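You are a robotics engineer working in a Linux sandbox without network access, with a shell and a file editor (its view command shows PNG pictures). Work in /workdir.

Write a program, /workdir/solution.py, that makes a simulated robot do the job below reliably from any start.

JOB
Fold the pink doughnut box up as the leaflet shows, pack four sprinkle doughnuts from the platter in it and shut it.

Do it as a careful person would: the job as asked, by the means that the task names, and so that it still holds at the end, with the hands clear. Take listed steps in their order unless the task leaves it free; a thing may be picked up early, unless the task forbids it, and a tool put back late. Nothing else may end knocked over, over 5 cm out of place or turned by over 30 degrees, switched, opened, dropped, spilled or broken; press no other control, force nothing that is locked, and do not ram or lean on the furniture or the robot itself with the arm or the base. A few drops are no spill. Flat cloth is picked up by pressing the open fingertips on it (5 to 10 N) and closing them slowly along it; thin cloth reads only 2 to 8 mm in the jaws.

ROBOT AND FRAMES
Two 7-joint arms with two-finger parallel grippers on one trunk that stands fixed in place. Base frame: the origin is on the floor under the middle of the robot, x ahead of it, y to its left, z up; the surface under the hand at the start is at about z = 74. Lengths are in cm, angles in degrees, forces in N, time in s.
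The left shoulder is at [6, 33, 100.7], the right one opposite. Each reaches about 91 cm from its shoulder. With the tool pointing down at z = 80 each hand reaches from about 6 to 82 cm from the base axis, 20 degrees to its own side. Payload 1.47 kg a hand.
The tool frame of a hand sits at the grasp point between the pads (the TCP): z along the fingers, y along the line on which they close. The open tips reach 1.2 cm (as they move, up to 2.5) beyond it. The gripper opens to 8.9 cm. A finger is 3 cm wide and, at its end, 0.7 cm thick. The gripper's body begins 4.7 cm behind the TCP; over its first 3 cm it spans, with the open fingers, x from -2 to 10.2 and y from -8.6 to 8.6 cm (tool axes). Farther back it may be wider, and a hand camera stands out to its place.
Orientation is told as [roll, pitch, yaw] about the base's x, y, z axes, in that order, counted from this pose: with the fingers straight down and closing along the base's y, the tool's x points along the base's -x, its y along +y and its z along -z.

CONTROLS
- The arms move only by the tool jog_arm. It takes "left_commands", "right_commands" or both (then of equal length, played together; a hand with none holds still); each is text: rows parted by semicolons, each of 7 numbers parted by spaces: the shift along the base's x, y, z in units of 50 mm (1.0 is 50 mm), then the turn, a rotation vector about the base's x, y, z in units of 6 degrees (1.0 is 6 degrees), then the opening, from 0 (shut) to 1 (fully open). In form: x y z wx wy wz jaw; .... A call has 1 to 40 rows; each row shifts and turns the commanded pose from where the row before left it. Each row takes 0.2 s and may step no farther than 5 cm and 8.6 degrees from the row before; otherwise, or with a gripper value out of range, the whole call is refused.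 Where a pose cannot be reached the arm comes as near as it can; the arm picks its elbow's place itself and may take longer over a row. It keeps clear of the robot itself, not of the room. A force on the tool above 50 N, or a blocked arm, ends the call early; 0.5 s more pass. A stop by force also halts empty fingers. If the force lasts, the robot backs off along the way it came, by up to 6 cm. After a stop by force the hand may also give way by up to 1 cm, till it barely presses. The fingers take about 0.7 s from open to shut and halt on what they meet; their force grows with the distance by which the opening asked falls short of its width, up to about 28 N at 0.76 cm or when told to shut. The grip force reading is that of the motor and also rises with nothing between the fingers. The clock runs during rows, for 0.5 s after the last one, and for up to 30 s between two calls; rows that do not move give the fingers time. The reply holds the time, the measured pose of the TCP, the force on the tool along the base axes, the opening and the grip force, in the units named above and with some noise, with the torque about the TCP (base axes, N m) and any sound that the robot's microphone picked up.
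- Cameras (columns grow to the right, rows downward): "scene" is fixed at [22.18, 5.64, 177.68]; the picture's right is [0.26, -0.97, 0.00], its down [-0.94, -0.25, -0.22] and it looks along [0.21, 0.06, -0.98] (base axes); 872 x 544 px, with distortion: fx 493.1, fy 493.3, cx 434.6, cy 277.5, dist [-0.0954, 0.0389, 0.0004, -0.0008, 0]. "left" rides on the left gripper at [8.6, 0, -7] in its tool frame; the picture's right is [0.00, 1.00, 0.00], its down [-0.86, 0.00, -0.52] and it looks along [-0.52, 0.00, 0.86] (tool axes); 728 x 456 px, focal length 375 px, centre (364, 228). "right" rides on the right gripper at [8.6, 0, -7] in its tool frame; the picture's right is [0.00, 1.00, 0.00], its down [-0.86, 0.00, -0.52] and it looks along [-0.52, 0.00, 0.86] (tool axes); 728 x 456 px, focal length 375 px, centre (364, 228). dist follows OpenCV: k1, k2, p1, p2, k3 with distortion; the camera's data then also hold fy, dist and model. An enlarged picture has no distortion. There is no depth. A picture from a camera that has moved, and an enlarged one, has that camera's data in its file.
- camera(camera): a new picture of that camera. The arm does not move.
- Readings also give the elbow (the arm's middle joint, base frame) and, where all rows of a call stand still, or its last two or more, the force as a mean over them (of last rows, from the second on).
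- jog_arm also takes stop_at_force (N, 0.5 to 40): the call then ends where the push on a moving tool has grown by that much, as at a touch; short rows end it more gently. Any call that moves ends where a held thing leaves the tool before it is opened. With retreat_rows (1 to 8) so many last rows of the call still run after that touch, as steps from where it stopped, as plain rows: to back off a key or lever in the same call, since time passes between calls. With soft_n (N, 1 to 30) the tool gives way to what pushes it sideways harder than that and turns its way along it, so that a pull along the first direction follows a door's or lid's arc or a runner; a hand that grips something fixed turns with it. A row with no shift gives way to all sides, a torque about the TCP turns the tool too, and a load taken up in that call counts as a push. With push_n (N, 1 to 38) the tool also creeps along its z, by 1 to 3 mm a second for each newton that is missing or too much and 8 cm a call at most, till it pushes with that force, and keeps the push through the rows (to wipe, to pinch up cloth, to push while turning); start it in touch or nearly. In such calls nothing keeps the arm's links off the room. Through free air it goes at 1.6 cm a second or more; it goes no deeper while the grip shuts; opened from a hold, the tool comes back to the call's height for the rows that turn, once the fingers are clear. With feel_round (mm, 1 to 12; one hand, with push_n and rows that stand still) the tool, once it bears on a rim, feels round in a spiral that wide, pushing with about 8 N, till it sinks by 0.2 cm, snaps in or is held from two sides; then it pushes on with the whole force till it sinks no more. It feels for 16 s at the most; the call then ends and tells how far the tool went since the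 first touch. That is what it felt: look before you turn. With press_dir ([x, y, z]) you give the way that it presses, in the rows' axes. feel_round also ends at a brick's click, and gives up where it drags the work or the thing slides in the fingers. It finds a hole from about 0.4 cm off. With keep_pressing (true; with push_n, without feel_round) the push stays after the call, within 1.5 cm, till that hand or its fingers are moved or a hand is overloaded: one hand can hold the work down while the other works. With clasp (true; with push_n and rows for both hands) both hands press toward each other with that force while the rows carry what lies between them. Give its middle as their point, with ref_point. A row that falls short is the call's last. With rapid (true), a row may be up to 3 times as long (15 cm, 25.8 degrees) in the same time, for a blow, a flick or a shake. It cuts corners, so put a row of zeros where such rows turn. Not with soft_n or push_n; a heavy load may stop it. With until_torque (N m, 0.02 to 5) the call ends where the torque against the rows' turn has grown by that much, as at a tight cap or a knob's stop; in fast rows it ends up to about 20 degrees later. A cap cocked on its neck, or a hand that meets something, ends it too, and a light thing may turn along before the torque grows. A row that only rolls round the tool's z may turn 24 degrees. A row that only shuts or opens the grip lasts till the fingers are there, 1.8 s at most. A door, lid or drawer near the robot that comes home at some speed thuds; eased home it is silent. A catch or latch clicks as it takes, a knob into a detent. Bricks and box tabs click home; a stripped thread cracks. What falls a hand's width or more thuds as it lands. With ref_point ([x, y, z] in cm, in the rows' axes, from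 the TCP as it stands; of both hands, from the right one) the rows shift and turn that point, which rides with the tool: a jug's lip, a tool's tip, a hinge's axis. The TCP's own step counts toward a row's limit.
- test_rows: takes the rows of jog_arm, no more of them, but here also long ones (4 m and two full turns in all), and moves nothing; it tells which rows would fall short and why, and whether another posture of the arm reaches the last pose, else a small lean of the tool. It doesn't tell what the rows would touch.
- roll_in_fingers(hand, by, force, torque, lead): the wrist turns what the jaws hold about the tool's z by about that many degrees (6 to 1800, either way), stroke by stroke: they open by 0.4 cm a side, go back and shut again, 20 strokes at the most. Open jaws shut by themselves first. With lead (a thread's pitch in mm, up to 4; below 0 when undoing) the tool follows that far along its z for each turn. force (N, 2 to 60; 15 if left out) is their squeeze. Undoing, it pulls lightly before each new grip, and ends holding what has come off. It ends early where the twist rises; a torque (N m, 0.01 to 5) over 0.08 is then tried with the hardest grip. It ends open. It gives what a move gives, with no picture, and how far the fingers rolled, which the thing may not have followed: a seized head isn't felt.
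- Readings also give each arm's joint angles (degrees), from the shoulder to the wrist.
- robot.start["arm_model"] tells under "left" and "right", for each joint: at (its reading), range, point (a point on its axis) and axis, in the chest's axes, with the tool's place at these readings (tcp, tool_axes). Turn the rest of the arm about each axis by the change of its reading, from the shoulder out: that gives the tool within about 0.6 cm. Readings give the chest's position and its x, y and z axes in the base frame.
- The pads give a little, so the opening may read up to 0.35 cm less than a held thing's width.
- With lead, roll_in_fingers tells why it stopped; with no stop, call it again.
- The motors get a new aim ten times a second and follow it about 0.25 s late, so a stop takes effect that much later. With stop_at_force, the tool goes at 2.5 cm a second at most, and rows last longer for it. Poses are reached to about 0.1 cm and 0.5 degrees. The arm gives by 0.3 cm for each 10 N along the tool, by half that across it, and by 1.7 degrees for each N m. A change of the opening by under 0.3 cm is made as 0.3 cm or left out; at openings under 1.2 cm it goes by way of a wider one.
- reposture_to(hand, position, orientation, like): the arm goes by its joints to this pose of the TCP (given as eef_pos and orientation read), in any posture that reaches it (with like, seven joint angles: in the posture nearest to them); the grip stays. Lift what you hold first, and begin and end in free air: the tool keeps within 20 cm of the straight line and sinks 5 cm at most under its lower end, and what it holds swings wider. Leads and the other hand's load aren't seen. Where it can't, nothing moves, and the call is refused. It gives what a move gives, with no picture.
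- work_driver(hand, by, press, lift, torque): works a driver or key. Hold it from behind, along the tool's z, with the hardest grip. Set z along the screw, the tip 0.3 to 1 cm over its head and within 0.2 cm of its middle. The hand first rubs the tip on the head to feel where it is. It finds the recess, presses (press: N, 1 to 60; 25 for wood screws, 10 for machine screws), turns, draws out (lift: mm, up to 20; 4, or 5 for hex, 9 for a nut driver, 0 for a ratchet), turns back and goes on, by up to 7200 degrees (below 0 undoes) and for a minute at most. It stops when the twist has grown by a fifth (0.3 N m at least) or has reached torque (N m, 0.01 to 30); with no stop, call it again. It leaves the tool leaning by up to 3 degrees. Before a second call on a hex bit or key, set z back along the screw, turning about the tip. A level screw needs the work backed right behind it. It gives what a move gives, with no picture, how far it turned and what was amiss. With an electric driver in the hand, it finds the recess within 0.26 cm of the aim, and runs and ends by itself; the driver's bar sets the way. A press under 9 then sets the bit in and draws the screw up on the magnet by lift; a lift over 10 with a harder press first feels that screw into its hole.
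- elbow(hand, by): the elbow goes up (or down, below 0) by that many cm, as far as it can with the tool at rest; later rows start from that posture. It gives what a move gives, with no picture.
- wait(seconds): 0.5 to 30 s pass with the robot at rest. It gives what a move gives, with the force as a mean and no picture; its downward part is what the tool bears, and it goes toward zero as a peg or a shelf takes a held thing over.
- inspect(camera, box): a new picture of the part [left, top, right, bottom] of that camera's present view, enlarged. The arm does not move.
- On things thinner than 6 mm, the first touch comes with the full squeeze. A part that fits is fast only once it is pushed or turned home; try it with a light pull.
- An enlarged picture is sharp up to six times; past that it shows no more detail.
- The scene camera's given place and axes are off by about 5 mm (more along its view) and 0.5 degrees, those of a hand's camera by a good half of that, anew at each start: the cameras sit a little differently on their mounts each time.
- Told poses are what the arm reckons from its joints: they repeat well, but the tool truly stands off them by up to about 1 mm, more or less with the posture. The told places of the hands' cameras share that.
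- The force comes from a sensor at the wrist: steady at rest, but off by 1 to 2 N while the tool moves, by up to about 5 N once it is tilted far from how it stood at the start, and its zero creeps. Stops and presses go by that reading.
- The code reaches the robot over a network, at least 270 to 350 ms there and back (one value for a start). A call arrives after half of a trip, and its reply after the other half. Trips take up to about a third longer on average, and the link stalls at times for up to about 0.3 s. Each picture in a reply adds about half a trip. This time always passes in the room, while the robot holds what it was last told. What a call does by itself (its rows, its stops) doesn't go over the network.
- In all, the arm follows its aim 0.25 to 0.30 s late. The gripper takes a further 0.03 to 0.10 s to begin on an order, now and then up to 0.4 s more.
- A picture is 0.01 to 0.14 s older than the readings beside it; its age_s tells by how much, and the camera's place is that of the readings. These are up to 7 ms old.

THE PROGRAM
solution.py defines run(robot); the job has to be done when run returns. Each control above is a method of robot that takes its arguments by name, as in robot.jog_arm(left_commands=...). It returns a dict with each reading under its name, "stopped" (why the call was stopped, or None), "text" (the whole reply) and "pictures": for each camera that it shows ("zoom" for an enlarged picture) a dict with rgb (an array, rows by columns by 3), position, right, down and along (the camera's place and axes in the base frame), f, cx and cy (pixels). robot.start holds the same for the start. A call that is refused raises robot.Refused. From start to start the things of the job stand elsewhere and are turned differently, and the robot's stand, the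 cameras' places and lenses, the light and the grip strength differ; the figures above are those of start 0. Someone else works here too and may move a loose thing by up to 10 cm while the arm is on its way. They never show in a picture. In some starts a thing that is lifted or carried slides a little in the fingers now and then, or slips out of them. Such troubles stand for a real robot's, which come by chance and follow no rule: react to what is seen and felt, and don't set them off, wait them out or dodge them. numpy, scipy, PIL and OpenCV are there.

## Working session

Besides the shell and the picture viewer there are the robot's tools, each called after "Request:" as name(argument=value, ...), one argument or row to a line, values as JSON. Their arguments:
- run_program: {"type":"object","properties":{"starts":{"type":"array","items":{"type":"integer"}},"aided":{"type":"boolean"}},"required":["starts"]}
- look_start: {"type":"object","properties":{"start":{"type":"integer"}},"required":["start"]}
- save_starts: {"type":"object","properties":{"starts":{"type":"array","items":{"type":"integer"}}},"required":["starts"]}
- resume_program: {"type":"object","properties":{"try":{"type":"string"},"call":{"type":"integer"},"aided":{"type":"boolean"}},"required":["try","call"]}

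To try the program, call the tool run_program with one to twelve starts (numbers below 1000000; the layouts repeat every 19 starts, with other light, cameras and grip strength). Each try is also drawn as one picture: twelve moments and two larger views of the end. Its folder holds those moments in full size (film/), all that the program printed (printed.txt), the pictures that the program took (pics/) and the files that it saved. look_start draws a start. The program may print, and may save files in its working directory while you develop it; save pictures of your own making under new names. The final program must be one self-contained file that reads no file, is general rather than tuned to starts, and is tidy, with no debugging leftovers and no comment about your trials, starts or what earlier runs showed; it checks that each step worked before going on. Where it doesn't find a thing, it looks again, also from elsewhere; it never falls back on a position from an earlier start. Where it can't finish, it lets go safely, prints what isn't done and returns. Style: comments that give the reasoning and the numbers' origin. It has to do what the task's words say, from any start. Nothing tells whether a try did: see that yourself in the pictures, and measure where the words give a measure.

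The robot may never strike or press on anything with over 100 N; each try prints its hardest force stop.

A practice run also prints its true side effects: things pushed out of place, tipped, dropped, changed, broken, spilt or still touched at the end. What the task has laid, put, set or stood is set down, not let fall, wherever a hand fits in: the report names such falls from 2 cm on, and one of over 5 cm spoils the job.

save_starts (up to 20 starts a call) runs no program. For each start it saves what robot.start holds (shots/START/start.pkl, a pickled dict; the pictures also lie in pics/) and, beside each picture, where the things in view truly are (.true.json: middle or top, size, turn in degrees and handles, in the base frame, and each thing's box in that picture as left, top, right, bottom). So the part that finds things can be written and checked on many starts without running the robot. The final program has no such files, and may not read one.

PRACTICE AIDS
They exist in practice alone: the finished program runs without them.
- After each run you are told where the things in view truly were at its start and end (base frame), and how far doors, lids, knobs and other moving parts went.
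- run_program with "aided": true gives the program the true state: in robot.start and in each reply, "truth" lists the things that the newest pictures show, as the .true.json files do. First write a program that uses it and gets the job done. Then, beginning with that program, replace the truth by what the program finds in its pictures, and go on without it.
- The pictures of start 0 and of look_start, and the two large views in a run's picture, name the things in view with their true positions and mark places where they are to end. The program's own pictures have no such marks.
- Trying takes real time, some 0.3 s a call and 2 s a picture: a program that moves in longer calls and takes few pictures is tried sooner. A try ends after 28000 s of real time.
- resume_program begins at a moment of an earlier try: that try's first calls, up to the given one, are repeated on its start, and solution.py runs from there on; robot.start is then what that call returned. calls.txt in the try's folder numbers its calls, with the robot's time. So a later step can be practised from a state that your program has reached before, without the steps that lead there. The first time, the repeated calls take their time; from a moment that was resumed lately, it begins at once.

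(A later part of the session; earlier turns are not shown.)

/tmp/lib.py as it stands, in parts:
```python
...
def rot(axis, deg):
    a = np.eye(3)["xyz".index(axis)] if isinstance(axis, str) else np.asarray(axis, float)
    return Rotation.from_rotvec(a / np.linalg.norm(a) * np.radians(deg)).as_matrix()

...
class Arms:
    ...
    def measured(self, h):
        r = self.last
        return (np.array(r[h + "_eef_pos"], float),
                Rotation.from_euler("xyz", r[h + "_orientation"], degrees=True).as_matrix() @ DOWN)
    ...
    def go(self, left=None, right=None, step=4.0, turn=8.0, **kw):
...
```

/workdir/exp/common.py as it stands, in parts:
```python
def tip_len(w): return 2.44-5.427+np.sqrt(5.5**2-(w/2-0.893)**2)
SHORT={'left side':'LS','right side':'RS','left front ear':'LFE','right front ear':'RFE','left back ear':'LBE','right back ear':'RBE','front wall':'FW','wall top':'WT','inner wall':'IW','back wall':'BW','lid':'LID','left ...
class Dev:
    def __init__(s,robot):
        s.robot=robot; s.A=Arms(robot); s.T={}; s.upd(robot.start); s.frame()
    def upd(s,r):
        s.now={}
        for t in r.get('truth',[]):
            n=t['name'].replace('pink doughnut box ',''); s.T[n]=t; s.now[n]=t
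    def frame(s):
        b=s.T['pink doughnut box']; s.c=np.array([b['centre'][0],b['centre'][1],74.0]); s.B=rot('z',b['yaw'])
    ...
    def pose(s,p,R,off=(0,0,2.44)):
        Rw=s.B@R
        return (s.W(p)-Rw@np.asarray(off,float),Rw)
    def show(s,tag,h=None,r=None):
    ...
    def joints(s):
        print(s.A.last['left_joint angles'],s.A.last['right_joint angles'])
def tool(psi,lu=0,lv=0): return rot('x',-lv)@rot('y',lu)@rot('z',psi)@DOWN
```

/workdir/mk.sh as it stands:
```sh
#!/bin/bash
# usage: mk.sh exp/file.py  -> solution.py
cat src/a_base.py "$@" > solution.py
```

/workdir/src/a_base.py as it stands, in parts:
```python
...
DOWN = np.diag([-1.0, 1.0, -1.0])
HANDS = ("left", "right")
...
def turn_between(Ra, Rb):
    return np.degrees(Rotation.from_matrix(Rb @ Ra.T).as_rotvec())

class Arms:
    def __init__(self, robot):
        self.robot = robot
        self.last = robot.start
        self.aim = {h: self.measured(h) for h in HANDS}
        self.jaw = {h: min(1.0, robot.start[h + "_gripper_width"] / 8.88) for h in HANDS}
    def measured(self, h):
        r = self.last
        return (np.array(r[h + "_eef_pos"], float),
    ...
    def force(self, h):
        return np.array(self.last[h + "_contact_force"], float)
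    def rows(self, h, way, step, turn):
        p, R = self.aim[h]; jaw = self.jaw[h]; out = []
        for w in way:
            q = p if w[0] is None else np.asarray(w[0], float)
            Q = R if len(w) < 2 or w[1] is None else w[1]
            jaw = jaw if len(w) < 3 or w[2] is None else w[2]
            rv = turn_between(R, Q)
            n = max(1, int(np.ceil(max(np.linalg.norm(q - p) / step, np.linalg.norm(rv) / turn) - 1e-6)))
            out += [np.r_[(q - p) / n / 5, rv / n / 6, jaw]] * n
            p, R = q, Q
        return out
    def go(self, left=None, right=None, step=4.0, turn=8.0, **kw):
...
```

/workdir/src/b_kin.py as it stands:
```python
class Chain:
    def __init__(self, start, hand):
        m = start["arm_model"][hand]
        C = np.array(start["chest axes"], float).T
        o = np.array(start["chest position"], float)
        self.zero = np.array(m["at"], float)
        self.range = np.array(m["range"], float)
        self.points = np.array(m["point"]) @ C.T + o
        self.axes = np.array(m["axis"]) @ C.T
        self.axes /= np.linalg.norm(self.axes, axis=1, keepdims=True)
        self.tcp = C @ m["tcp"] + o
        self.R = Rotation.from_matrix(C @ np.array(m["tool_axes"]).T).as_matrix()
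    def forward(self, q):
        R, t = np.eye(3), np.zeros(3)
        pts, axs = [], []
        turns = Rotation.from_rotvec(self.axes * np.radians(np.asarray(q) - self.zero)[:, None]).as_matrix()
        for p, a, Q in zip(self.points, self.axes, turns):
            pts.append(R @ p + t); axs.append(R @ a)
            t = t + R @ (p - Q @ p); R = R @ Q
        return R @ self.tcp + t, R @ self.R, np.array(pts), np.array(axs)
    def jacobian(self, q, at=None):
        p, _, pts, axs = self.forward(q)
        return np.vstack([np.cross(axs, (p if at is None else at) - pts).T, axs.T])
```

```bash
cd /workdir; cat runs/017_start3/calls.txt | cut -c1-100; cat > exp/e7.py <<'EOF'
def run(robot):
    D=Dev(robot); A=D.A
    RR,off,jaw=tool(-90,0,-20),(-1.4,0.62,2.44),0
    V=0;z=0
    def arc(a,L): return D.pose([-7.65-L*np.cos(np.radians(a)),V,z+L*np.sin(np.radians(a))],RR,off)
    def tip(): p,R=A.measured('right'); return ((p+R@off-D.c)@D.B).round(2)
    for a in (110,100,90,80,70,60):
        A.go(right=[arc(a,3.5),(None,),(None,)]); D.show('back%d %s'%(a,tip()),'right')
    A.go(right=[D.pose([-13,0,3.3],RR,off)]); D.show('off')
    for t in (1,10):
        A.last=robot.wait(seconds=t); D.show('wait%d'%t)
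    for a in (120,130,140):
        A.go(right=[arc(80,3.5),arc(100,3.5),arc(a,3.5),(None,),(None,)]); D.show('a%d %s'%(a,tip()),'right')
        A.go(right=[arc(100,3.5),D.pose([-12,0,3.3],RR,off)]); D.show('off')
    A.last=robot.wait(seconds=30); D.show('wait')
    robot.camera(camera='right')
EOF
./mk.sh exp/common.py exp/e7.py
```

```text
1 4.2 s jog_arm
2 7.3 s jog_arm
3 8.7 s jog_arm
4 11.6 s jog_arm
5 14.1 s jog_arm
6 16.1 s jog_arm
7 18.8 s jog_arm
8 20.4 s jog_arm
9 22.1 s jog_arm
10 23.9 s jog_arm
11 25.6 s jog_arm
12 27.3 s jog_arm
13 29.1 s jog_arm
14 30.3 s jog_arm
15 32.1 s wait
16 36.0 s wait
17 46.9 s wait
18 48.7 s jog_arm
19 50.2 s jog_arm
20 52.1 s jog_arm
21 53.4 s jog_arm
22 55.3 s jog_arm
23 57.5 s jog_arm
24 57.8 s camera
```

Request:
resume_program(
  try="017_start3",
  call=13,
  aided=true,
)

```text
start 3: the program ran to its end; ended at 95 s after 17 calls; force stops 0; side effects: doughnut box is still touched; picture: runs/018_start3/film.png
truly, at the start (base frame, cm): pink doughnut box middle [44.5, 15.9, 74.1], turned 9.0 degrees; sprinkle doughnut middle [40.2, -16.9, 75.7], turned -81.0 degrees; pink doughnut box inside top [44.5, 16.1, 74.3], turned 9.0 degrees; sprinkle doughnut middle [50.7, -20.0, 75.7], turned -11.0 degrees; sprinkle doughnut middle [43.9, -23.6, 75.7], turned 59.0 degrees; sprinkle doughnut middle [47.1, -13.1, 75.7], turned -151.0 degrees; pink doughnut box front wall middle [46.2, 5.3, 74.1], turned to -0.0 degrees (shut 90.0, open 0.0); pink doughnut box wall top middle [46.7, 2.5, 74.1], turned to -0.0 degrees (shut 90.0, open 0.0); pink doughnut box left side middle [34.5, 14.3, 74.1], turned to -0.0 degrees (shut 90.0, open 0.0); pink doughnut box right side middle [54.6, 17.5, 74.1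], turned to -0.0 degrees (shut 90.0, open 0.0); pink doughnut box left front ear middle [36.1, 3.7, 74.1], turned to -0.0 degrees (shut 90.0, open 0.0); pink doughnut box right front ear middle [56.3, 6.9, 74.1], turned to -0.0 degrees (shut 90.0, open 0.0); pink doughnut box inner wall middle [47.1, -0.3, 74.1], turned to 0.0 degrees (shut 90.0, open 0.0); platter middle [45.5, -18.4, 74.9], turned -151.0 degrees; pink doughnut box back wall middle [42.9, 26.5, 74.1], turned to -0.0 degrees (shut 90.0, open 0.0); pink doughnut box left back ear middle [32.8, 24.9, 74.1], turned to 0.0 degrees (shut 90.0, open 0.0)
truly, at the end (base frame, cm): pink doughnut box middle [45.4, 15.9, 74.1], turned 8.0 degrees; sprinkle doughnut middle [40.2, -16.9, 75.7], turned -81.0 degrees; pink doughnut box inside top [45.4, 16.1, 74.3], turned 8.0 degrees; sprinkle doughnut middle [50.7, -20.0, 75.7], turned -11.0 degrees; sprinkle doughnut middle [43.9, -23.6, 75.7], turned 59.0 degrees; sprinkle doughnut middle [47.1, -13.1, 75.7], turned -151.0 degrees; pink doughnut box left side middle [37.2, 14.8, 76.6], turned to 75.0 degrees (shut 90.0, open 0.0); pink doughnut box right side middle [55.5, 17.4, 74.2], turned to 0.0 degrees (shut 90.0, open 0.0); pink doughnut box left back ear middle [35.7, 25.4, 76.6], turned to -0.6 degrees (shut 90.0, open 0.0); pink doughnut box back wall middle [43.9, 26.6, 74.1], turned to 0.0 degrees (shut 90.0, open 0.0); pink doughnut box right back ear middle [54.0, 27.9, 74.2], turned to 0.0 degrees (shut 90.0, open 0.0); pink doughnut box left front ear middle [38.7, 4.1, 76.6], turned to -0.6 degrees (shut 90.0, open 0.0); pink doughnut box front wall middle [46.9, 5.3, 74.2], turned to 0.0 degrees (shut 90.0, open 0.0); pink doughnut box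 right front ear middle [57.0, 6.7, 74.2], turned to 0.0 degrees (shut 90.0, open 0.0); pink doughnut box wall top middle [47.3, 2.5, 74.2], turned to -0.0 degrees (shut 90.0, open 0.0); pink doughnut box inner wall middle [47.7, -0.4, 74.2], turned to -0.0 degrees (shut 90.0, open 0.0)
truly, parts that move: pink doughnut box front wall turns from 90 (shut) to 0 (open) degrees: -0 at the start, -0 to -0 on the way, 0 at the end; pink doughnut box wall top turns from 90 (shut) to 0 (open) degrees: -0 at the start, -0 to -0 on the way, -0 at the end; pink doughnut box left side turns from 90 (shut) to 0 (open) degrees: -0 at the start, -0 to 137.6 on the way, 75 at the end; pink doughnut box right side turns from 90 (shut) to 0 (open) degrees: -0 at the start, -0 to -0 on the way, 0 at the end; pink doughnut box left front ear turns from 90 (shut) to 0 (open) degrees: -0 at the start, -5.4 to -0 on the way, -0.6 at the end; pink doughnut box right front ear turns from 90 (shut) to 0 (open) degrees: -0 at the start, -0 to -0 on the way, 0 at the end; pink doughnut box inner wall turns from 90 (shut) to 0 (open) degrees: 0 at the start, 0 to 0 on the way, -0 at the end; pink doughnut box back wall turns from 90 (shut) to 0 (open) degrees: -0 at the start, -0 to -0 on the way, 0 at the end
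back110 [-6.01 -0.07  3.68] r tcp[-6.66  0.4   6.45] F[ 1.6 -2.4 11. ] w0.00 box[0.  0.  0.1] y8 t0 LS114 
back100 [-6.57 -0.04  3.89] r tcp[-7.22  0.42  6.66] F[ 1.5 -3.3 12.2] w0.00 box[0.  0.  0.1] y8 t0 LS108 
back90 [-7.17 -0.06  4.03] r tcp[-7.83  0.4   6.8 ] F[ 0.9 -4.8 13.6] w0.00 box[ 0.1 -0.   0.1] y8 t0 LS100 
back80 [-7.87 -0.06  4.08] r tcp[-8.53  0.4   6.85] F[-0.9 -5.  15.3] w0.00 box[ 0.1 -0.   0.1] y8 t0 LS93 
back70 [-8.38 -0.04  4.07] r tcp[-9.04  0.42  6.84] F[-1.3 -6.4 17.9] w0.00 box[ 0.1 -0.   0.1] y8 t0 LS87 
back60 [-8.92 -0.01  4.01] r tcp[-9.59  0.44  6.78] F[-3.7 -8.3 23.4] w0.00 box[ 0.1 -0.   0.1] y8 t0 LS80 
off box[ 0.1 -0.   0.1] y8 t0 LS57 
wait1 box[ 0.1 -0.   0.1] y8 t0 LS57 
wait10 box[ 0.1 -0.   0.1] y8 t0 LS57 
a120 [-6.13 -0.    2.52] r tcp[-6.74  0.47  5.29] F[-2.8  0.1  0.5] w0.00 box[ 0.1 -0.   0.1] y8 t0 LS123 
off box[ 0.1 -0.   0.1] y8 t0 LS66 
a130 [-5.71  0.07  2.14] r tcp[-6.31  0.55  4.92] F[-5.2 -0.6  1.2] w0.00 box[ 0.1 -0.   0.1] y8 t0 LS132 
off box[ 0.1 -0.   0.1] y8 t0 LS71 
a140 [-5.44  0.08  1.9 ] r tcp[-6.03  0.56  4.68] F[-9.5 -3.   5.4] w0.00 box[ 0.1 -0.   0.1] y8 t0 LS138 LBE-5 LFE-5 
off box[ 0.1 -0.   0.1] y8 t0 LS75 LBE-1 LFE-1 
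wait box[ 0.1 -0.1  0.1] y8 t0 LS75 LBE-1 LFE-1
```

```bash
cd /workdir
cat >> exp/common.py <<'EOF'
Z=np.array([0,0,1.0]); TIP=np.array([0,0,2.44]); DW=[(None,)]
def mv(D,h,way,**kw): return D.A.go(**{h:way},**kw)
def tipat(D,h,off): p,R=D.A.measured(h); return ((p+R@np.asarray(off)-D.c)@D.B).round(2)
def hold(D,h,uv,R,force=34,want=(0,0),jaw=0,off=TIP,z0=1.3):
    A=D.A
    mv(D,h,[D.pose([*uv,9],R,off)+(jaw,),D.pose([*uv,z0],R,off)])
    kw=dict(push_n=force,keep_pressing=True,press_dir=[0,0,-1])
    mv(D,h,DW*8,**kw); D.show('hold',h)
def corner(R,d):
    # tool offset of the shut tip's lowest corner on the face that looks along d
    y=np.sign(R[:,1]@d)*0.62; x=-1.4*np.sign(R[2,0]) if abs(R[2,0])>0.05 else 0
    return np.array([x,y,2.44])
def lift_fold(D,h,H,e,L,psi,lean,top,push=1.2,r_end=None,back=-15):
    # H hinge point, e outward dir, lean: vector (lu,lv)
    A=D.A; H=np.array([*H,0.155]); e=np.array([*e,0.0]); R=tool(psi,*lean); off=corner(R,-e)
    r_end=r_end or L-0.7
    S=H+e*(L+0.8); S[2]=0
    mv(D,h,[D.pose(S+9*Z,R,off)+(0,),D.pose(S+0.7*Z,R,off)])
    mv(D,h,[D.pose(S-0.5*Z,R,off)],step=0.2,stop_at_force=2)
    z=(A.aim[h][0]+A.aim[h][1]@off)[2]-74
    def arc(a,r):
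        c,s=np.cos(np.radians(a)),np.sin(np.radians(a))
        Q=rot(np.cross(e,Z),back*np.clip((a-100)/50,0,1))@R
        return D.pose(H+r*(c*e+s*Z)+0.155*(s*e-c*Z)+z*Z*max(c,0),Q,off)
    way=[arc(0,L),arc(0,L-push)]+DW*2
    for a in np.arange(10,top,10): way.append(arc(a,np.interp(a,[40,80],[L-push,r_end])))
    way.append(arc(top,r_end))
    mv(D,h,way+DW*2); D.show('fold%d %s'%(top,tipat(D,h,off)),h)
    return arc,off
EOF
cat > exp/e8.py <<'EOF'
def run(robot):
    D=Dev(robot); A=D.A
    for s,hh,wh in ((-1,'left','right'),(1,'right','left')):
        D.upd(A.last); D.frame()
        ph={'left':180,'right':0}[hh]; pw={'left':90,'right':-90}[wh]
        mv(D,hh,[D.pose([-4*s,-8*s,14],tool(ph))+(0,)])
        mv(D,wh,[D.pose([13*s,5*s,14],tool(pw))+(0,)])
        hold(D,hh,(-4*s,0),tool(ph,-10*s,-15*s))
        arc,off=lift_fold(D,wh,(7.65*s,0),(s,0),5.12,pw,(0,20*s),140)
        D.joints()
        for a in (150,160,165,170):
            mv(D,wh,[arc(120,4.4),arc(a-10,4.4),arc(a,4.4)]+DW*2); D.show('a%d %s'%(a,tipat(D,wh,off)),wh)
            mv(D,wh,[arc(130,4.4),arc(105,4.4),arc(70,4.4)]+DW); D.show('off')
            if D.T['left side' if s<0 else 'right side']['now']>87: break
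        A.go(**{hh:[(A.aim[hh][0]+12*Z,)],wh:[(A.aim[wh][0]+10*Z,)]}); D.show('up')
    robot.camera(camera='right')
EOF
./mk.sh exp/common.py exp/e8.py
```

```text
(no output)
```

Request:
run_program(
  starts=[3],
  aided=true,
)

```text
start 3: the program ran to its end; ended at 73 s after 33 calls; force stops 1, the hardest at 50 N; side effects: none; picture: runs/019_start3/film.png
truly, at the start (base frame, cm): pink doughnut box middle [44.5, 15.9, 74.1], turned 9.0 degrees; sprinkle doughnut middle [40.2, -16.9, 75.7], turned -81.0 degrees; pink doughnut box inside top [44.5, 16.1, 74.3], turned 9.0 degrees; sprinkle doughnut middle [50.7, -20.0, 75.7], turned -11.0 degrees; sprinkle doughnut middle [43.9, -23.6, 75.7], turned 59.0 degrees; sprinkle doughnut middle [47.1, -13.1, 75.7], turned -151.0 degrees; pink doughnut box front wall middle [46.2, 5.3, 74.1], turned to -0.0 degrees (shut 90.0, open 0.0); pink doughnut box wall top middle [46.7, 2.5, 74.1], turned to -0.0 degrees (shut 90.0, open 0.0); pink doughnut box left side middle [34.5, 14.3, 74.1], turned to -0.0 degrees (shut 90.0, open 0.0); pink doughnut box right side middle [54.6, 17.5, 74.1], turned to -0.0 degrees (shut 90.0, open 0.0); pink doughnut box left front ear middle [36.1, 3.7, 74.1], turned to -0.0 degrees (shut 90.0, open 0.0); pink doughnut box right front ear middle [56.3, 6.9, 74.1], turned to -0.0 degrees (shut 90.0, open 0.0); pink doughnut box inner wall middle [47.1, -0.3, 74.1], turned to 0.0 degrees (shut 90.0, open 0.0); platter middle [45.5, -18.4, 74.9], turned -151.0 degrees; pink doughnut box back wall middle [42.9, 26.5, 74.1], turned to -0.0 degrees (shut 90.0, open 0.0); pink doughnut box left back ear middle [32.8, 24.9, 74.1], turned to 0.0 degrees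 (shut 90.0, open 0.0)
truly, at the end (base frame, cm): pink doughnut box middle [44.9, 16.8, 74.2], turned 10.0 degrees; sprinkle doughnut middle [40.2, -16.9, 75.7], turned -81.0 degrees; pink doughnut box inside top [44.9, 16.9, 74.3], turned 10.0 degrees; sprinkle doughnut middle [50.7, -20.0, 75.7], turned -11.0 degrees; sprinkle doughnut middle [43.9, -23.6, 75.7], turned 59.0 degrees; sprinkle doughnut middle [47.1, -13.1, 75.7], turned -151.0 degrees; pink doughnut box left side middle [34.9, 14.9, 74.2], turned to 0.0 degrees (shut 90.0, open 0.0); pink doughnut box right side middle [55.0, 18.6, 74.2], turned to 0.9 degrees (shut 90.0, open 0.0); pink doughnut box front wall middle [46.8, 6.2, 74.2], turned to 0.0 degrees (shut 90.0, open 0.0); pink doughnut box left front ear middle [36.8, 4.4, 74.2], turned to 0.0 degrees (shut 90.0, open 0.0); pink doughnut box back wall middle [43.0, 27.3, 74.1], turned to -0.0 degrees (shut 90.0, open 0.0); pink doughnut box right front ear middle [56.9, 8.0, 74.2], turned to -0.0 degrees (shut 90.0, open 0.0); pink doughnut box left back ear middle [33.0, 25.4, 74.2], turned to 0.0 degrees (shut 90.0, open 0.0); pink doughnut box wall top middle [47.4, 3.4, 74.2], turned to -0.0 degrees (shut 90.0, open 0.0); pink doughnut box right back ear middle [53.0, 29.1, 74.2], turned to 0.0 degrees (shut 90.0, open 0.0); pink doughnut box inner wall middle [47.9, 0.6, 74.2], turned to 0.0 degrees (shut 90.0, open 0.0)
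truly, parts that move: pink doughnut box front wall turns from 90 (shut) to 0 (open) degrees: -0 at the start, -0 to 0.1 on the way, 0 at the end; pink doughnut box wall top turns from 90 (shut) to 0 (open) degrees: -0 at the start, -0 to -0 on the way, -0 at the end; pink doughnut box left side turns from 90 (shut) to 0 (open) degrees: -0 at the start, -0 to -0 on the way, 0 at the end; pink doughnut box right side turns from 90 (shut) to 0 (open) degrees: -0 at the start, -0 to 0.9 on the way, 0.9 at the end; pink doughnut box left front ear turns from 90 (shut) to 0 (open) degrees: -0 at the start, -0 to -0 on the way, 0 at the end; pink doughnut box right front ear turns from 90 (shut) to 0 (open) degrees: -0 at the start, -0 to -0 on the way, -0 at the end; pink doughnut box inner wall turns from 90 (shut) to 0 (open) degrees: 0 at the start, 0 to 0 on the way, 0 at the end; pink doughnut box back wall turns from 90 (shut) to 0 (open) degrees: -0 at the start, -0 to -0 on the way, -0 at the end
hold l tcp[ 1.25 -0.31 18.92] F[0.5 0.1 0. ] w0.00 box[0.  0.  0.1] y9 t0  left hand out of reach, approached as far as the arm can: row 2 (row 2: joint 2, 7 at its end (1 is at the shoulder); short by 0.0 cm and 0.0 degrees)
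fold140 [-4.41  0.02  3.13] r tcp[-5.59  0.5   5.71] F[-0.3  0.2 -0.1] w0.00 box[1.1 0.1 0.2] y10 t0  
[146.1, -115.7, -48.0, 121.4, -91.2, 134.9, -175.4] [76.8, 28.4, -19.7, 118.4, 48.7, 16.7, -85.1]
a150 [-4.01  0.07  2.46] r tcp[-5.31  0.55  4.98] F[-0.2 -0.4  0.1] w0.00 box[1.1 0.1 0.2] y10 t0  
off box[1.1 0.1 0.2] y10 t0  
a160 [-3.59  0.03  1.77] r tcp[-4.9   0.5   4.29] F[0.3 0.1 0. ] w0.00 box[1.1 0.1 0.2] y10 t0  
off box[1.1 0.1 0.2] y10 t0  
a165 [-3.53  0.02  1.45] r tcp[-4.83  0.49  3.97] F[0.2 0.5 0.2] w0.00 box[1.1 0.1 0.2] y10 t0  
off box[1.1 0.1 0.2] y10 t0  
a170 [-3.41  0.06  1.03] r tcp[-4.71  0.54  3.55] F[ 0.2 -0.3  0.3] w0.00 box[1.1 0.1 0.2] y10 t0  
off box[1.1 0.1 0.2] y10 t0  
up box[1.1 0.1 0.2] y10 t0  
hold r tcp[-4.2  -0.3   2.82] F[-10.  -10.2  34.8] w0.00 box[0.3 0.4 0.1] y10 t0  
fold140 [12.87  0.18  0.08] l tcp[13.45 -0.29  2.86] F[ 0.4 -0.2  0.6] w0.00 box[0.  0.6 0.1] y10 t0 RS1 stops so far: 1, the hardest at 50 N | stopped in row 4 (right hand): the force on the tool passed its limit at 50 N (the readings are from after the stop); the commanded pose is now the measured one
[121.8, -98.1, -89.5, 111.5, -89.1, 75.2, -27.3] [63.1, 33.1, -9.1, 113.2, 29.2, 18.2, -159.4]
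a150 [ 3.94 -0.06  2.57] l tcp[ 5.26 -0.54  5.09] F[0.4 0.2 0. ] w0.00 box[-0.6  0.7  0.1] y10 t0 RS1 stops so far: 1, the hardest at 50 N
off box[-0.6  0.7  0.1] y10 t0 RS1 stops so far: 1, the hardest at 50 N
a160 [ 3.58 -0.05  1.91] l tcp[ 4.89 -0.54  4.43] F[0.5 0.1 0.1] w0.00 box[-0.6  0.7  0.1] y10 t0 RS1 stops so far: 1, the hardest at 50 N
off box[-0.6  0.7  0.1] y10 t0 RS1 stops so far: 1, the hardest at 50 N
a165 [ 3.43 -0.03  1.55] l tcp[ 4.76 -0.51  4.06] F[0.5 0.1 0.2] w0.00 box[-0.6  0.7  0.1] y10 t0 RS1 stops so far: 1, the hardest at 50 N
off box[-0.6  0.7  0.1] y10 t0 RS1 stops so far: 1, the hardest at 50 N
a170 [3.34 0.   1.15] l tcp[ 4.65 -0.47  3.67] F[0.7 0.1 0.1] w0.00 box[-0.6  0.7  0.1] y10 t0 RS1 stops so far: 1, the hardest at 50 N
off box[-0.6  0.7  0.1] y10 t0 RS1 stops so far: 1, the hardest at 50 N
up box[-0.6  0.7  0.2] y10 t0 RS1 stops so far: 1, the hardest at 50 N
```

```bash
cd /workdir; python - <<'EOF'
s=open('src/a_base.py').read()
old=s[s.index("            rv = turn_between(R, Q)\n"):s.index("            p, R = q, Q\n")]
new='''            a, b = split_turn(h, R), split_turn(h, Q)
            span = np.hypot(np.linalg.norm(b[:2] - a[:2]), b[2] - a[2]) * 1.0
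            n = max(1, int(np.ceil(max(np.linalg.norm(q - p) / step, span / turn) - 1e-6)))
            while True:
                Rs = [join_turn(a + (b - a) * i / n) for i in range(n + 1)]
                rv = [turn_between(Rs[i], Rs[i + 1]) for i in range(n)]
                if max(np.linalg.norm(v) for v in rv) < 8.5: break
                n += 1
            out += [np.r_[(q - p) / n / 5, v / 6, jaw] for v in rv]
'''
s=s.replace(old,new)
s=s.replace("class Arms:",'''YAW_FROM = {"left": -35.0, "right": -305.0}

def split_turn(h, R):
    up = -R[:, 2]
    axis = np.cross([0, 0, 1.0], up)
    s = np.linalg.norm(axis)
    swing = axis / s * np.degrees(np.arctan2(s, up[2])) if s > 1e-9 else np.zeros(3)
    Y = Rotation.from_rotvec(swing, degrees=True).as_matrix().T @ R @ DOWN
    yaw = np.degrees(np.arctan2(Y[1, 0], Y[0, 0]))
    return np.array([swing[0], swing[1], (yaw - YAW_FROM[h]) % 360 + YAW_FROM[h]])

def join_turn(a):
    return Rotation.from_rotvec([a[0], a[1], 0], degrees=True).as_matrix() @ rot("z", a[2]) @ DOWN

class Arms:''')
open('src/a_base.py','w').write(s)
EOF
cat > exp/e9.py <<'EOF'
import pickle
def run(robot):
    D=Dev(robot); A=D.A; data=[]
    for h,poses in (('left',[((4,0),tool(180,8,15)),((0,20),tool(90,0,20)),((-5,-3),tool(90,-20,0))]),('right',[((-4,0),tool(-90,-22,-12)),((3,10),tool(-90,0,-30)),((0,-10),tool(-180,0,0))])):
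        for uv,R in poses:
            mv(D,h,[D.pose([*uv,9],R)+(0,),D.pose([*uv,1.2],R)])
            mv(D,h,[D.pose([*uv,-0.5],R)],step=0.2,stop_at_force=2)
            p0=A.aim[h][0].copy()
            mv(D,h,[(p0+0.3*Z,)]+DW*3); r=A.last
            rec=lambda: data.append(dict(h=h,aim=A.aim[h],meas=A.measured(h),F=A.force(h),T=np.array(A.last[h+'_wrist_torque']),q=np.array(A.last[h+'_joint angles'])))
            rec()
            for d in ((0,0,-.4),(0,0,-.7),(.3,0,-.7),(-.3,0,-.7),(0,.3,-.7),(0,-.3,-.7)):
                mv(D,h,[(p0+np.array(d),)]+DW*4); rec()
            print(h,data[-5]['F'],(data[-5]['meas'][0]-data[-5]['aim'][0]).round(2),data[-5]['q'])
            mv(D,h,[(p0+10*Z,)])
        mv(D,h,[([40,35 if h=='left' else -30,100],)])
    pickle.dump((data,robot.start['arm_model'],robot.start['chest position'],robot.start['chest axes']),open('comp.pkl','wb'))
EOF
./mk.sh exp/common.py exp/e9.py
```

```text
(no output)
```

Request:
run_program(
  starts=[3],
  aided=true,
)

```text
start 3: the program ran to its end; ended at 129 s after 62 calls; force stops 0; side effects: none; picture: runs/020_start3/film.png
truly, at the start (base frame, cm): pink doughnut box middle [44.5, 15.9, 74.1], turned 9.0 degrees; sprinkle doughnut middle [40.2, -16.9, 75.7], turned -81.0 degrees; pink doughnut box inside top [44.5, 16.1, 74.3], turned 9.0 degrees; sprinkle doughnut middle [50.7, -20.0, 75.7], turned -11.0 degrees; sprinkle doughnut middle [43.9, -23.6, 75.7], turned 59.0 degrees; sprinkle doughnut middle [47.1, -13.1, 75.7], turned -151.0 degrees; pink doughnut box front wall middle [46.2, 5.3, 74.1], turned to -0.0 degrees (shut 90.0, open 0.0); pink doughnut box wall top middle [46.7, 2.5, 74.1], turned to -0.0 degrees (shut 90.0, open 0.0); pink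 doughnut box left side middle [34.5, 14.3, 74.1], turned to -0.0 degrees (shut 90.0, open 0.0); pink doughnut box right side middle [54.6, 17.5, 74.1], turned to -0.0 degrees (shut 90.0, open 0.0); pink doughnut box left front ear middle [36.1, 3.7, 74.1], turned to -0.0 degrees (shut 90.0, open 0.0); pink doughnut box right front ear middle [56.3, 6.9, 74.1], turned to -0.0 degrees (shut 90.0, open 0.0); pink doughnut box inner wall middle [47.1, -0.3, 74.1], turned to 0.0 degrees (shut 90.0, open 0.0); platter middle [45.5, -18.4, 74.9], turned -151.0 degrees; pink doughnut box back wall middle [42.9, 26.5, 74.1], turned to -0.0 degrees (shut 90.0, open 0.0); pink doughnut box left back ear middle [32.8, 24.9, 74.1], turned to 0.0 degrees (shut 90.0, open 0.0)
truly, at the end (base frame, cm): pink doughnut box middle [45.3, 15.8, 74.2], turned 9.0 degrees; sprinkle doughnut middle [40.2, -16.9, 75.7], turned -81.0 degrees; pink doughnut box inside top [45.3, 15.9, 74.3], turned 9.0 degrees; sprinkle doughnut middle [50.7, -20.0, 75.7], turned -11.0 degrees; sprinkle doughnut middle [43.9, -23.6, 75.7], turned 59.0 degrees; sprinkle doughnut middle [47.1, -13.1, 75.7], turned -151.0 degrees; pink doughnut box lid middle [42.1, 36.4, 74.1], turned to 0.0 degrees (shut 90.0, open 0.0); pink doughnut box left lid wing middle [33.0, 35.3, 74.2], turned to 0.0 degrees (shut 90.0, open 0.0); pink doughnut box back wall middle [43.7, 26.4, 74.2], turned to -0.0 degrees (shut 90.0, open 0.0); pink doughnut box lid flap middle [40.6, 46.0, 74.2], turned to 0.0 degrees (shut 90.0, open 0.0); pink doughnut box right lid wing middle [51.1, 38.2, 74.2], turned to 0.0 degrees (shut 90.0, open 0.0); platter middle [45.5, -18.4, 74.9], turned -151.0 degrees; pink doughnut box left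 back ear middle [33.6, 24.7, 74.2], turned to 0.0 degrees (shut 90.0, open 0.0); pink doughnut box right back ear middle [53.8, 27.9, 74.2], turned to 0.0 degrees (shut 90.0, open 0.0); pink doughnut box left side middle [35.2, 14.2, 74.2], turned to 0.0 degrees (shut 90.0, open 0.0); pink doughnut box right side middle [55.4, 17.3, 74.2], turned to 0.0 degrees (shut 90.0, open 0.0)
truly, parts that move: pink doughnut box front wall turns from 90 (shut) to 0 (open) degrees: -0 at the start, -0 to -0 on the way, 0 at the end; pink doughnut box wall top turns from 90 (shut) to 0 (open) degrees: -0 at the start, -0 to -0 on the way, 0 at the end; pink doughnut box left side turns from 90 (shut) to 0 (open) degrees: -0 at the start, -0 to -0 on the way, 0 at the end; pink doughnut box right side turns from 90 (shut) to 0 (open) degrees: -0 at the start, -0 to -0 on the way, 0 at the end; pink doughnut box left front ear turns from 90 (shut) to 0 (open) degrees: -0 at the start, -0 to -0 on the way, 0 at the end; pink doughnut box right front ear turns from 90 (shut) to 0 (open) degrees: -0 at the start, -0 to -0 on the way, 0 at the end; pink doughnut box inner wall turns from 90 (shut) to 0 (open) degrees: 0 at the start, 0 to 0 on the way, -0 at the end; pink doughnut box back wall turns from 90 (shut) to 0 (open) degrees: -0 at the start, -0 to -0 on the way, -0 at the end
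left [-5.   1.9 13.6] [ 0.08 -0.01  0.6 ] [ 29.3  19.9 -14.3 128.6  36.1  38.9  -6.4]
left [-6.9 -1.7 18.7] [ 0.04 -0.01  0.65] [  21.5    6.3  -34.1  148.9   43.9   35.7 -131.5]
left [-5.3  2.2 18.1] [-0.06 -0.1   0.56] [  0.8   8.8  29.8 149.6 -70.   18.2  15.5]
right [-1.9 -2.5  9.5] [0.08 0.1  0.57] [ 81.2  33.2 -23.3 122.3  14.1   4.4 -46.7]
right [-1.8 -2.6  8.2] [0.07 0.11 0.67] [ 51.4  49.3   0.2  84.3  43.4  32.1 -81.8]
right [-3.6 -3.5 13.3] [ 0.13 -0.01  0.7 ] [ 72.1  37.5 -30.9 106.   27.3  43.5  17.4]
```

```bash
cd /workdir; cat > /tmp/fit.py <<'EOF'
import pickle,numpy as np
exec(open('src/a_base.py').read()); exec(open('src/b_kin.py').read())
from scipy.optimize import nnls
data,am,cp,ca=pickle.load(open('runs/020_start3/comp.pkl','rb'))
st={'arm_model':am,'chest position':cp,'chest axes':ca}
C={h:Chain(st,h) for h in HANDS}
A=[];b=[]
for i,d in enumerate(data):
    if i%7==0: d0=d; continue
    J=C[d['h']].jacobian(d['q'])
    w=np.r_[d['F']-d0['F'],(d['T']-d0['T'])*100]
    tau=J.T@w
    dx=(d['meas'][0]-d['aim'][0])-(d0['meas'][0]-d0['aim'][0])
    dr=np.radians(turn_between(d['aim'][1],d['meas'][1])-turn_between(d0['aim'][1],d0['meas'][1]))
    M=J*tau
    M=np.c_[M,np.r_[w[:3],0,0,0]]
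    W=np.r_[1,1,1,15,15,15]
    A.append(M*W[:,None]); b.append(np.r_[dx,dr]*W)
A=np.vstack(A);b=np.concatenate(b)
for n in (7,8):
    c,res=nnls(A[:,:n],b); print(1/np.maximum(c[:7],1e-12)/100,c[7:], np.std((A[:,:n]@c-b).reshape(-1,6),0), np.std(b.reshape(-1,6),0))
c,res=nnls(A[:,:7],b)
np.set_printoptions(precision=2,suppress=True,linewidth=150)
print(np.c_[(A[:,:7]@c).reshape(-1,6),b.reshape(-1,6)][::3])
EOF
python /tmp/fit.py
```

```text
[ 750.59199586  527.48474787  761.49987708 2167.74985969  228.67834805
  348.02706812   23.27488278] [] [0.08631077 0.10534299 0.13602356 0.06791281 0.03326859 0.01946223] [0.16596775 0.17451233 0.112259   0.06738729 0.06845415 0.03365742]
[ 849.30842967 1236.96358024 1080.8921597   783.16778235  481.52676171
  793.10900608   32.51215638] [0.02277049] [0.04426163 0.0498877  0.03887198 0.03913537 0.03847538 0.02057969] [0.16596775 0.17451233 0.112259   0.06738729 0.06845415 0.03365742]
[[ 0.13 -0.07  0.28 -0.05 -0.07  0.01  0.04 -0.01  0.3   0.01 -0.05  0.  ]
 [ 0.39 -0.04  0.49 -0.07 -0.2   0.02  0.43  0.    0.58 -0.05 -0.24  0.04]
 [ 0.11 -0.12  0.18 -0.06 -0.05  0.01  0.04 -0.01  0.36  0.    0.    0.  ]
 [ 0.37 -0.05  0.39 -0.04 -0.2   0.01  0.51  0.08  0.65  0.03 -0.19  0.02]
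 [ 0.13 -0.08  0.2  -0.03 -0.08 -0.01  0.02 -0.04  0.28 -0.02 -0.06 -0.  ]
 [ 0.35 -0.07  0.4  -0.03 -0.17 -0.02  0.44 -0.08  0.57 -0.05 -0.19  0.03]
 [ 0.1   0.1   0.28  0.08 -0.03 -0.01  0.02  0.06  0.29  0.    0.    0.  ]
 [ 0.4   0.12  0.57  0.16 -0.11 -0.04  0.41  0.15  0.58  0.1  -0.14 -0.03]
 [ 0.09  0.12  0.4   0.07 -0.04 -0.02  0.07  0.07  0.36  0.06 -0.01 -0.01]
 [ 0.45  0.13  0.8   0.15 -0.17 -0.06  0.48  0.14  0.66  0.13 -0.14 -0.07]
 [ 0.14  0.1   0.35  0.09 -0.05  0.    0.09  0.06  0.36  0.03  0.    0.  ]
 [ 0.48  0.06  0.61  0.15 -0.16 -0.05  0.5   0.17  0.64  0.1  -0.12 -0.05]]
```

```bash
cd /workdir
cat > mk.sh <<'EOF'
#!/bin/bash
cat src/a_base.py src/b_kin.py "$@" > solution.py
EOF
python - <<'EOF'
s=open('/workdir/exp/common.py').read()
s=s[:s.index('def hold(')]
s=s.replace("s.robot=robot; s.A=Arms(robot);","s.robot=robot; s.A=Arms(robot); s.C={h:Chain(robot.start,h) for h in HANDS} if 'arm_model' in robot.start else None;")
s=s.replace("'right lid wing':'RW'","'right lid wing':'RW','lid flap':'TUCK'")
s+='''
KJ=np.array([900,1200,1000,800,500,800,300])*100.0
def give(D,h,off):
    # 3x3 in the box frame: cm of command beyond the tip per N that it exerts
    p,R=D.A.measured(h); J=D.C[h].jacobian(D.A.last[h+'_joint angles'],p+R@np.asarray(off))[:3]
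    return D.B.T@((J/KJ)@J.T+0.023*np.eye(3))@D.B
def corner(R,d):
    # tool offset of the shut tip's lowest corner on the face that looks along d
    y=np.sign(R[:,1]@d)*0.62; x=-1.4*np.sign(R[2,0]) if abs(R[2,0])>0.05 else 0
    return np.array([x,y,2.44])
def lowest(R):
    d=R[2]; return np.array([-1.35*np.sign(d[0])*min(1,abs(d[0])/0.05),-0.62*np.sign(d[1])*min(1,abs(d[1])/0.05),2.44])
def hover(D,h,uv,R,z=1.2,high=9):
    off=lowest(R); mv(D,h,[D.pose([*uv,high],R,off)+(0,),D.pose([*uv,z],R,off)])
def press(D,h,uv,R,force=32,want=(0,0),z=0.31):
    off=lowest(R); C=give(D,h,off); P=np.array([*uv,z])
    mv(D,h,[D.pose(P,R,off),D.pose(P+C@np.array([*want,-force]),R,off)]+DW*2,step=0.6); D.show('press',h)
class Fold:
    def __init__(s,D,h,H,e,L,R,back=-15):
        s.D,s.h,s.L,s.R,s.back=D,h,L,R,back; s.H=np.array([*H,0.155]); s.e=np.array([*e,0.0]); s.off=corner(R,-s.e)
    def touch(s,gap=0.8):
        D,h=s.D,s.h; S=s.H+s.e*(s.L+gap); S[2]=0
        mv(D,h,[D.pose(S+9*Z,s.R,s.off)+(0,),D.pose(S+0.6*Z,s.R,s.off)])
        mv(D,h,[D.pose(S-0.5*Z,s.R,s.off)],step=0.2,stop_at_force=2)
        s.z=(D.A.aim[h][0]+D.A.aim[h][1]@s.off)[2]-74; s.C=give(D,h,s.off)
    def at(s,a,r,P=0,N=0):
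        c,n=np.cos(np.radians(a)),np.sin(np.radians(a)); d=c*s.e+n*Z; m=c*Z-n*s.e
        Q=rot(np.cross(s.e,Z),s.back*np.clip((a-100)/50,0,1))@s.R
        return s.D.pose(s.H+r*d-0.155*m+s.z*Z*max(c,0)+s.C@(N*m-P*d),Q,s.off)
    def lift(s,top,P=15,M=24,slide=0.7):
        L=s.L; way=[s.at(0,L),s.at(0,L,P)]+DW*2
        for a in list(np.arange(10,top,10))+[top]:
            k=np.clip((a-40)/40,0,1); way.append(s.at(a,L-slide*k,P*(1-k),M/L*min(1,a/20)))
        return way
    def angle(s):
        t=tipat(s.D,s.h,s.off)-s.H; x,z=t@s.e,t[2]; r=np.hypot(x,z)
        return round(np.degrees(np.arctan2(z,x)+np.arcsin(0.155/r)),1),round(r,2)
'''
open('/workdir/exp/common.py','w').write(s)
EOF
cat > exp/e8.py <<'EOF'
def run(robot):
    D=Dev(robot); A=D.A
    for s,hh,wh,RH in ((1,'right','left',tool(-90,-22,-12)),(-1,'left','right',tool(180,8,15))):
        D.upd(A.last); D.frame()
        pw={'left':90,'right':-90}[wh]
        F=Fold(D,wh,(7.65*s,0),(s,0),5.12,tool(pw,0,20*s))
        mv(D,wh,[D.pose([13*s,5*s,14],F.R)+(0,)])
        mv(D,hh,[D.pose([-4*s,-5*s,14],RH)+(0,)])
        hover(D,hh,(-4*s,0),RH)
        F.touch()
        press(D,hh,(-4*s,0),RH,32,(3*s,0))
        mv(D,wh,F.lift(140)+DW*2); D.show('lift %s'%(F.angle(),),wh); D.show('holder',hh)
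        D.joints()
        for a in (150,160,165,170):
            mv(D,wh,[F.at(120,4.4),F.at(a-10,4.4,0,5),F.at(a,4.4,0,5.5)]+DW*2); D.show('a%d %s'%(a,F.angle()),wh)
            mv(D,wh,[F.at(130,4.4),F.at(105,4.4),F.at(70,4.4)]+DW); D.show('off')
            if D.T['left side' if s<0 else 'right side']['now']>87: break
        A.go(**{hh:[(A.measured(hh)[0]+0.2*Z,),(A.measured(hh)[0]+12*Z,)],wh:[(A.aim[wh][0]+10*Z,)]}); D.show('up')
    robot.camera(camera='right')
EOF
./mk.sh exp/common.py exp/e8.py
```

```text
(no output)
```

Request:
run_program(
  starts=[3],
  aided=true,
)

```text
start 3: the program ran to its end; ended at 72 s after 33 calls; force stops 0; side effects: none; picture: runs/021_start3/film.png
truly, at the start (base frame, cm): pink doughnut box middle [44.5, 15.9, 74.1], turned 9.0 degrees; sprinkle doughnut middle [40.2, -16.9, 75.7], turned -81.0 degrees; pink doughnut box inside top [44.5, 16.1, 74.3], turned 9.0 degrees; sprinkle doughnut middle [50.7, -20.0, 75.7], turned -11.0 degrees; sprinkle doughnut middle [43.9, -23.6, 75.7], turned 59.0 degrees; sprinkle doughnut middle [47.1, -13.1, 75.7], turned -151.0 degrees; pink doughnut box front wall middle [46.2, 5.3, 74.1], turned to -0.0 degrees (shut 90.0, open 0.0); pink doughnut box wall top middle [46.7, 2.5, 74.1], turned to -0.0 degrees (shut 90.0, open 0.0); pink doughnut box left side middle [34.5, 14.3, 74.1], turned to -0.0 degrees (shut 90.0, open 0.0); pink doughnut box right side middle [54.6, 17.5, 74.1], turned to -0.0 degrees (shut 90.0, open 0.0); pink doughnut box left front ear middle [36.1, 3.7, 74.1], turned to -0.0 degrees (shut 90.0, open 0.0); pink doughnut box right front ear middle [56.3, 6.9, 74.1], turned to -0.0 degrees (shut 90.0, open 0.0); pink doughnut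 box inner wall middle [47.1, -0.3, 74.1], turned to 0.0 degrees (shut 90.0, open 0.0); platter middle [45.5, -18.4, 74.9], turned -151.0 degrees; pink doughnut box back wall middle [42.9, 26.5, 74.1], turned to -0.0 degrees (shut 90.0, open 0.0); pink doughnut box left back ear middle [32.8, 24.9, 74.1], turned to 0.0 degrees (shut 90.0, open 0.0)
truly, at the end (base frame, cm): pink doughnut box middle [44.0, 15.6, 74.2], turned 9.0 degrees; sprinkle doughnut middle [40.2, -16.9, 75.7], turned -81.0 degrees; pink doughnut box inside top [44.0, 15.8, 74.3], turned 9.0 degrees; sprinkle doughnut middle [50.7, -20.0, 75.7], turned -11.0 degrees; sprinkle doughnut middle [43.9, -23.6, 75.7], turned 59.0 degrees; sprinkle doughnut middle [47.1, -13.1, 75.7], turned -151.0 degrees; pink doughnut box right side middle [51.7, 16.8, 76.7], turned to 88.3 degrees (shut 90.0, open 0.0); pink doughnut box left side middle [36.5, 14.5, 76.7], turned to 90.1 degrees (shut 90.0, open 0.0); pink doughnut box right back ear middle [51.7, 27.1, 76.7], turned to -34.3 degrees (shut 90.0, open 0.0); pink doughnut box right front ear middle [54.9, 7.0, 76.7], turned to -34.3 degrees (shut 90.0, open 0.0); pink doughnut box left back ear middle [33.2, 24.2, 76.7], turned to -36.9 degrees (shut 90.0, open 0.0); pink doughnut box left front ear middle [36.3, 4.2, 76.7], turned to -36.9 degrees (shut 90.0, open 0.0); pink doughnut box front wall middle [45.7, 5.0, 74.2], turned to 0.0 degrees (shut 90.0, open 0.0); pink doughnut box back wall middle [42.4, 26.2, 74.1], turned to -0.0 degrees (shut 90.0, open 0.0); pink doughnut box wall top middle [46.2, 2.2, 74.2], turned to -0.0 degrees (shut 90.0, open 0.0); pink doughnut box inner wall middle [46.6, -0.6, 74.2], turned to -0.0 degrees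 (shut 90.0, open 0.0)
truly, parts that move: pink doughnut box front wall turns from 90 (shut) to 0 (open) degrees: -0 at the start, -0 to -0 on the way, 0 at the end; pink doughnut box wall top turns from 90 (shut) to 0 (open) degrees: -0 at the start, -0 to -0 on the way, -0 at the end; pink doughnut box left side turns from 90 (shut) to 0 (open) degrees: -0 at the start, -0 to 160.5 on the way, 90.1 at the end; pink doughnut box right side turns from 90 (shut) to 0 (open) degrees: -0 at the start, -0 to 159.2 on the way, 88.3 at the end; pink doughnut box left front ear turns from 90 (shut) to 0 (open) degrees: -0 at the start, -76.5 to -0 on the way, -36.9 at the end; pink doughnut box right front ear turns from 90 (shut) to 0 (open) degrees: -0 at the start, -70.8 to -0 on the way, -34.3 at the end; pink doughnut box inner wall turns from 90 (shut) to 0 (open) degrees: 0 at the start, 0 to 0 on the way, -0 at the end; pink doughnut box back wall turns from 90 (shut) to 0 (open) degrees: -0 at the start, -0 to -0 on the way, -0 at the end
.53)) l tcp[ 5.46 -0.5   5.77] F[3.1 0.5 5.4] w0.00 box[-0.2 -0.1  0.1] y9 t0 RS136 RFE-3 RBE-3 
holder r tcp[-4.71  0.61  2.8 ] F[-3.8  1.6 26.4] w0.00 box[-0.2 -0.1  0.1] y9 t0 RS136 RFE-3 RBE-3 
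[27.4, 19.3, -15.4, 124.0, 39.0, 47.8, -95.3] [77.8, 33.5, -20.7, 121.8, 4.3, 2.2, -38.3]
a150 (np.float64(145.9), np.float64(4.46)) l tcp[ 5.34 -0.46  5.31] F[ 4.2  1.1 10.1] w0.00 box[-0.2 -0.1  0.1] y9 t0 RS142 RFE-15 RBE-15 
off box[-0.2 -0.1  0.1] y9 t0 RS77 RFE-2 RBE-2 
a160 (np.float64(149.8), np.float64(4.36)) l tcp[ 5.25 -0.49  5.01] F[ 5.5  1.  16.7] w0.00 box[-0.2 -0.1  0.1] y9 t0 RS146 RFE-25 RBE-25 
off box[-0.2 -0.1  0.1] y9 t0 RS81 RFE-10 RBE-10 
a165 (np.float64(153.4), np.float64(4.32)) l tcp[ 5.15 -0.46  4.76] F[ 3.9  2.3 20.8] w0.00 box[-0.2 -0.1  0.1] y9 t0 RS150 RFE-37 RBE-37 
off box[-0.2 -0.1  0.1] y9 t0 RS85 RFE-24 RBE-24 
a170 (np.float64(161.2), np.float64(4.21)) l tcp[ 5.01 -0.51  4.19] F[ 4.   1.7 16. ] w0.00 box[-0.2 -0.1  0.1] y9 t0 RS159 RFE-71 RBE-71 
off box[-0.2 -0.1  0.1] y9 t0 RS88 RFE-34 RBE-34 
up box[-0.3 -0.2  0.2] y9 t0 RS88 RFE-34 RBE-34 
press l tcp[2.89 0.01 2.78] F[ 3.4 -2.8 25.3] w0.00 box[0.  0.  0.1] y9 t0 RS88 RBE-34 RFE-34 
lift (np.float64(139.1), np.float64(5.27)) r tcp[-4.98  0.41  6.3 ] F[ 1.7 -0.4  8.5] w0.00 box[0.  0.  0.1] y9 t0 LS136 RS88 LBE-3 LFE-3 RBE-34 RFE-34 
holder l tcp[2.89 0.02 2.78] F[ 3.8 -2.7 25. ] w0.00 box[0.  0.  0.1] y9 t0 LS136 RS88 LBE-3 LFE-3 RBE-34 RFE-34 
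[34.9, 17.5, -17.2, 133.3, 40.6, 35.0, -8.7] [68.7, 26.3, -11.7, 120.1, 40.8, 13.7, -80.0]
a150 (np.float64(146.1), np.float64(4.48)) r tcp[-5.32  0.46  5.3 ] F[-6.9 -2.6  9.4] w0.00 box[0.  0.  0.1] y9 t0 LS143 RS88 LBE-18 LFE-18 RBE-34 RFE-34 
off box[0.  0.  0.1] y9 t0 LS77 RS88 LBE-5 RBE-34 LFE-5 RFE-34 
a160 (np.float64(152.1), np.float64(4.43)) r tcp[-5.13  0.44  4.87] F[-10.7  -3.8  15.7] w0.00 box[0.  0.  0.1] y9 t0 LS149 RS88 LBE-35 LFE-35 RBE-34 RFE-34 
off box[0.  0.  0.1] y9 t0 LS82 RS88 LBE-20 LFE-20 RBE-34 RFE-34 
a165 (np.float64(160.2), np.float64(4.33)) r tcp[-4.94  0.49  4.29] F[-7.1 -0.4 10.7] w0.00 box[0.  0.  0.1] y9 t0 LS158 RS88 LBE-68 LFE-68 RBE-34 RFE-34 
off box[0.  0.  0.1] y9 t0 LS87 RS88 LBE-33 LFE-33 RBE-34 RFE-34 
a170 (np.float64(161.8), np.float64(4.32)) r tcp[-4.93  0.48  4.16] F[-10.7  -3.5  16.3] w0.00 box[0.  0.  0.1] y9 t0 LS160 RS88 LBE-76 LFE-76 RBE-34 RFE-34 
off box[0.  0.  0.1] y9 t0 RS88 LS90 LBE-37 LFE-37 RBE-34 RFE-34 
up box[-0.2  0.   0.2] y9 t0 RS88 LS90 RBE-34 RFE-34 LBE-37 LFE-37
```

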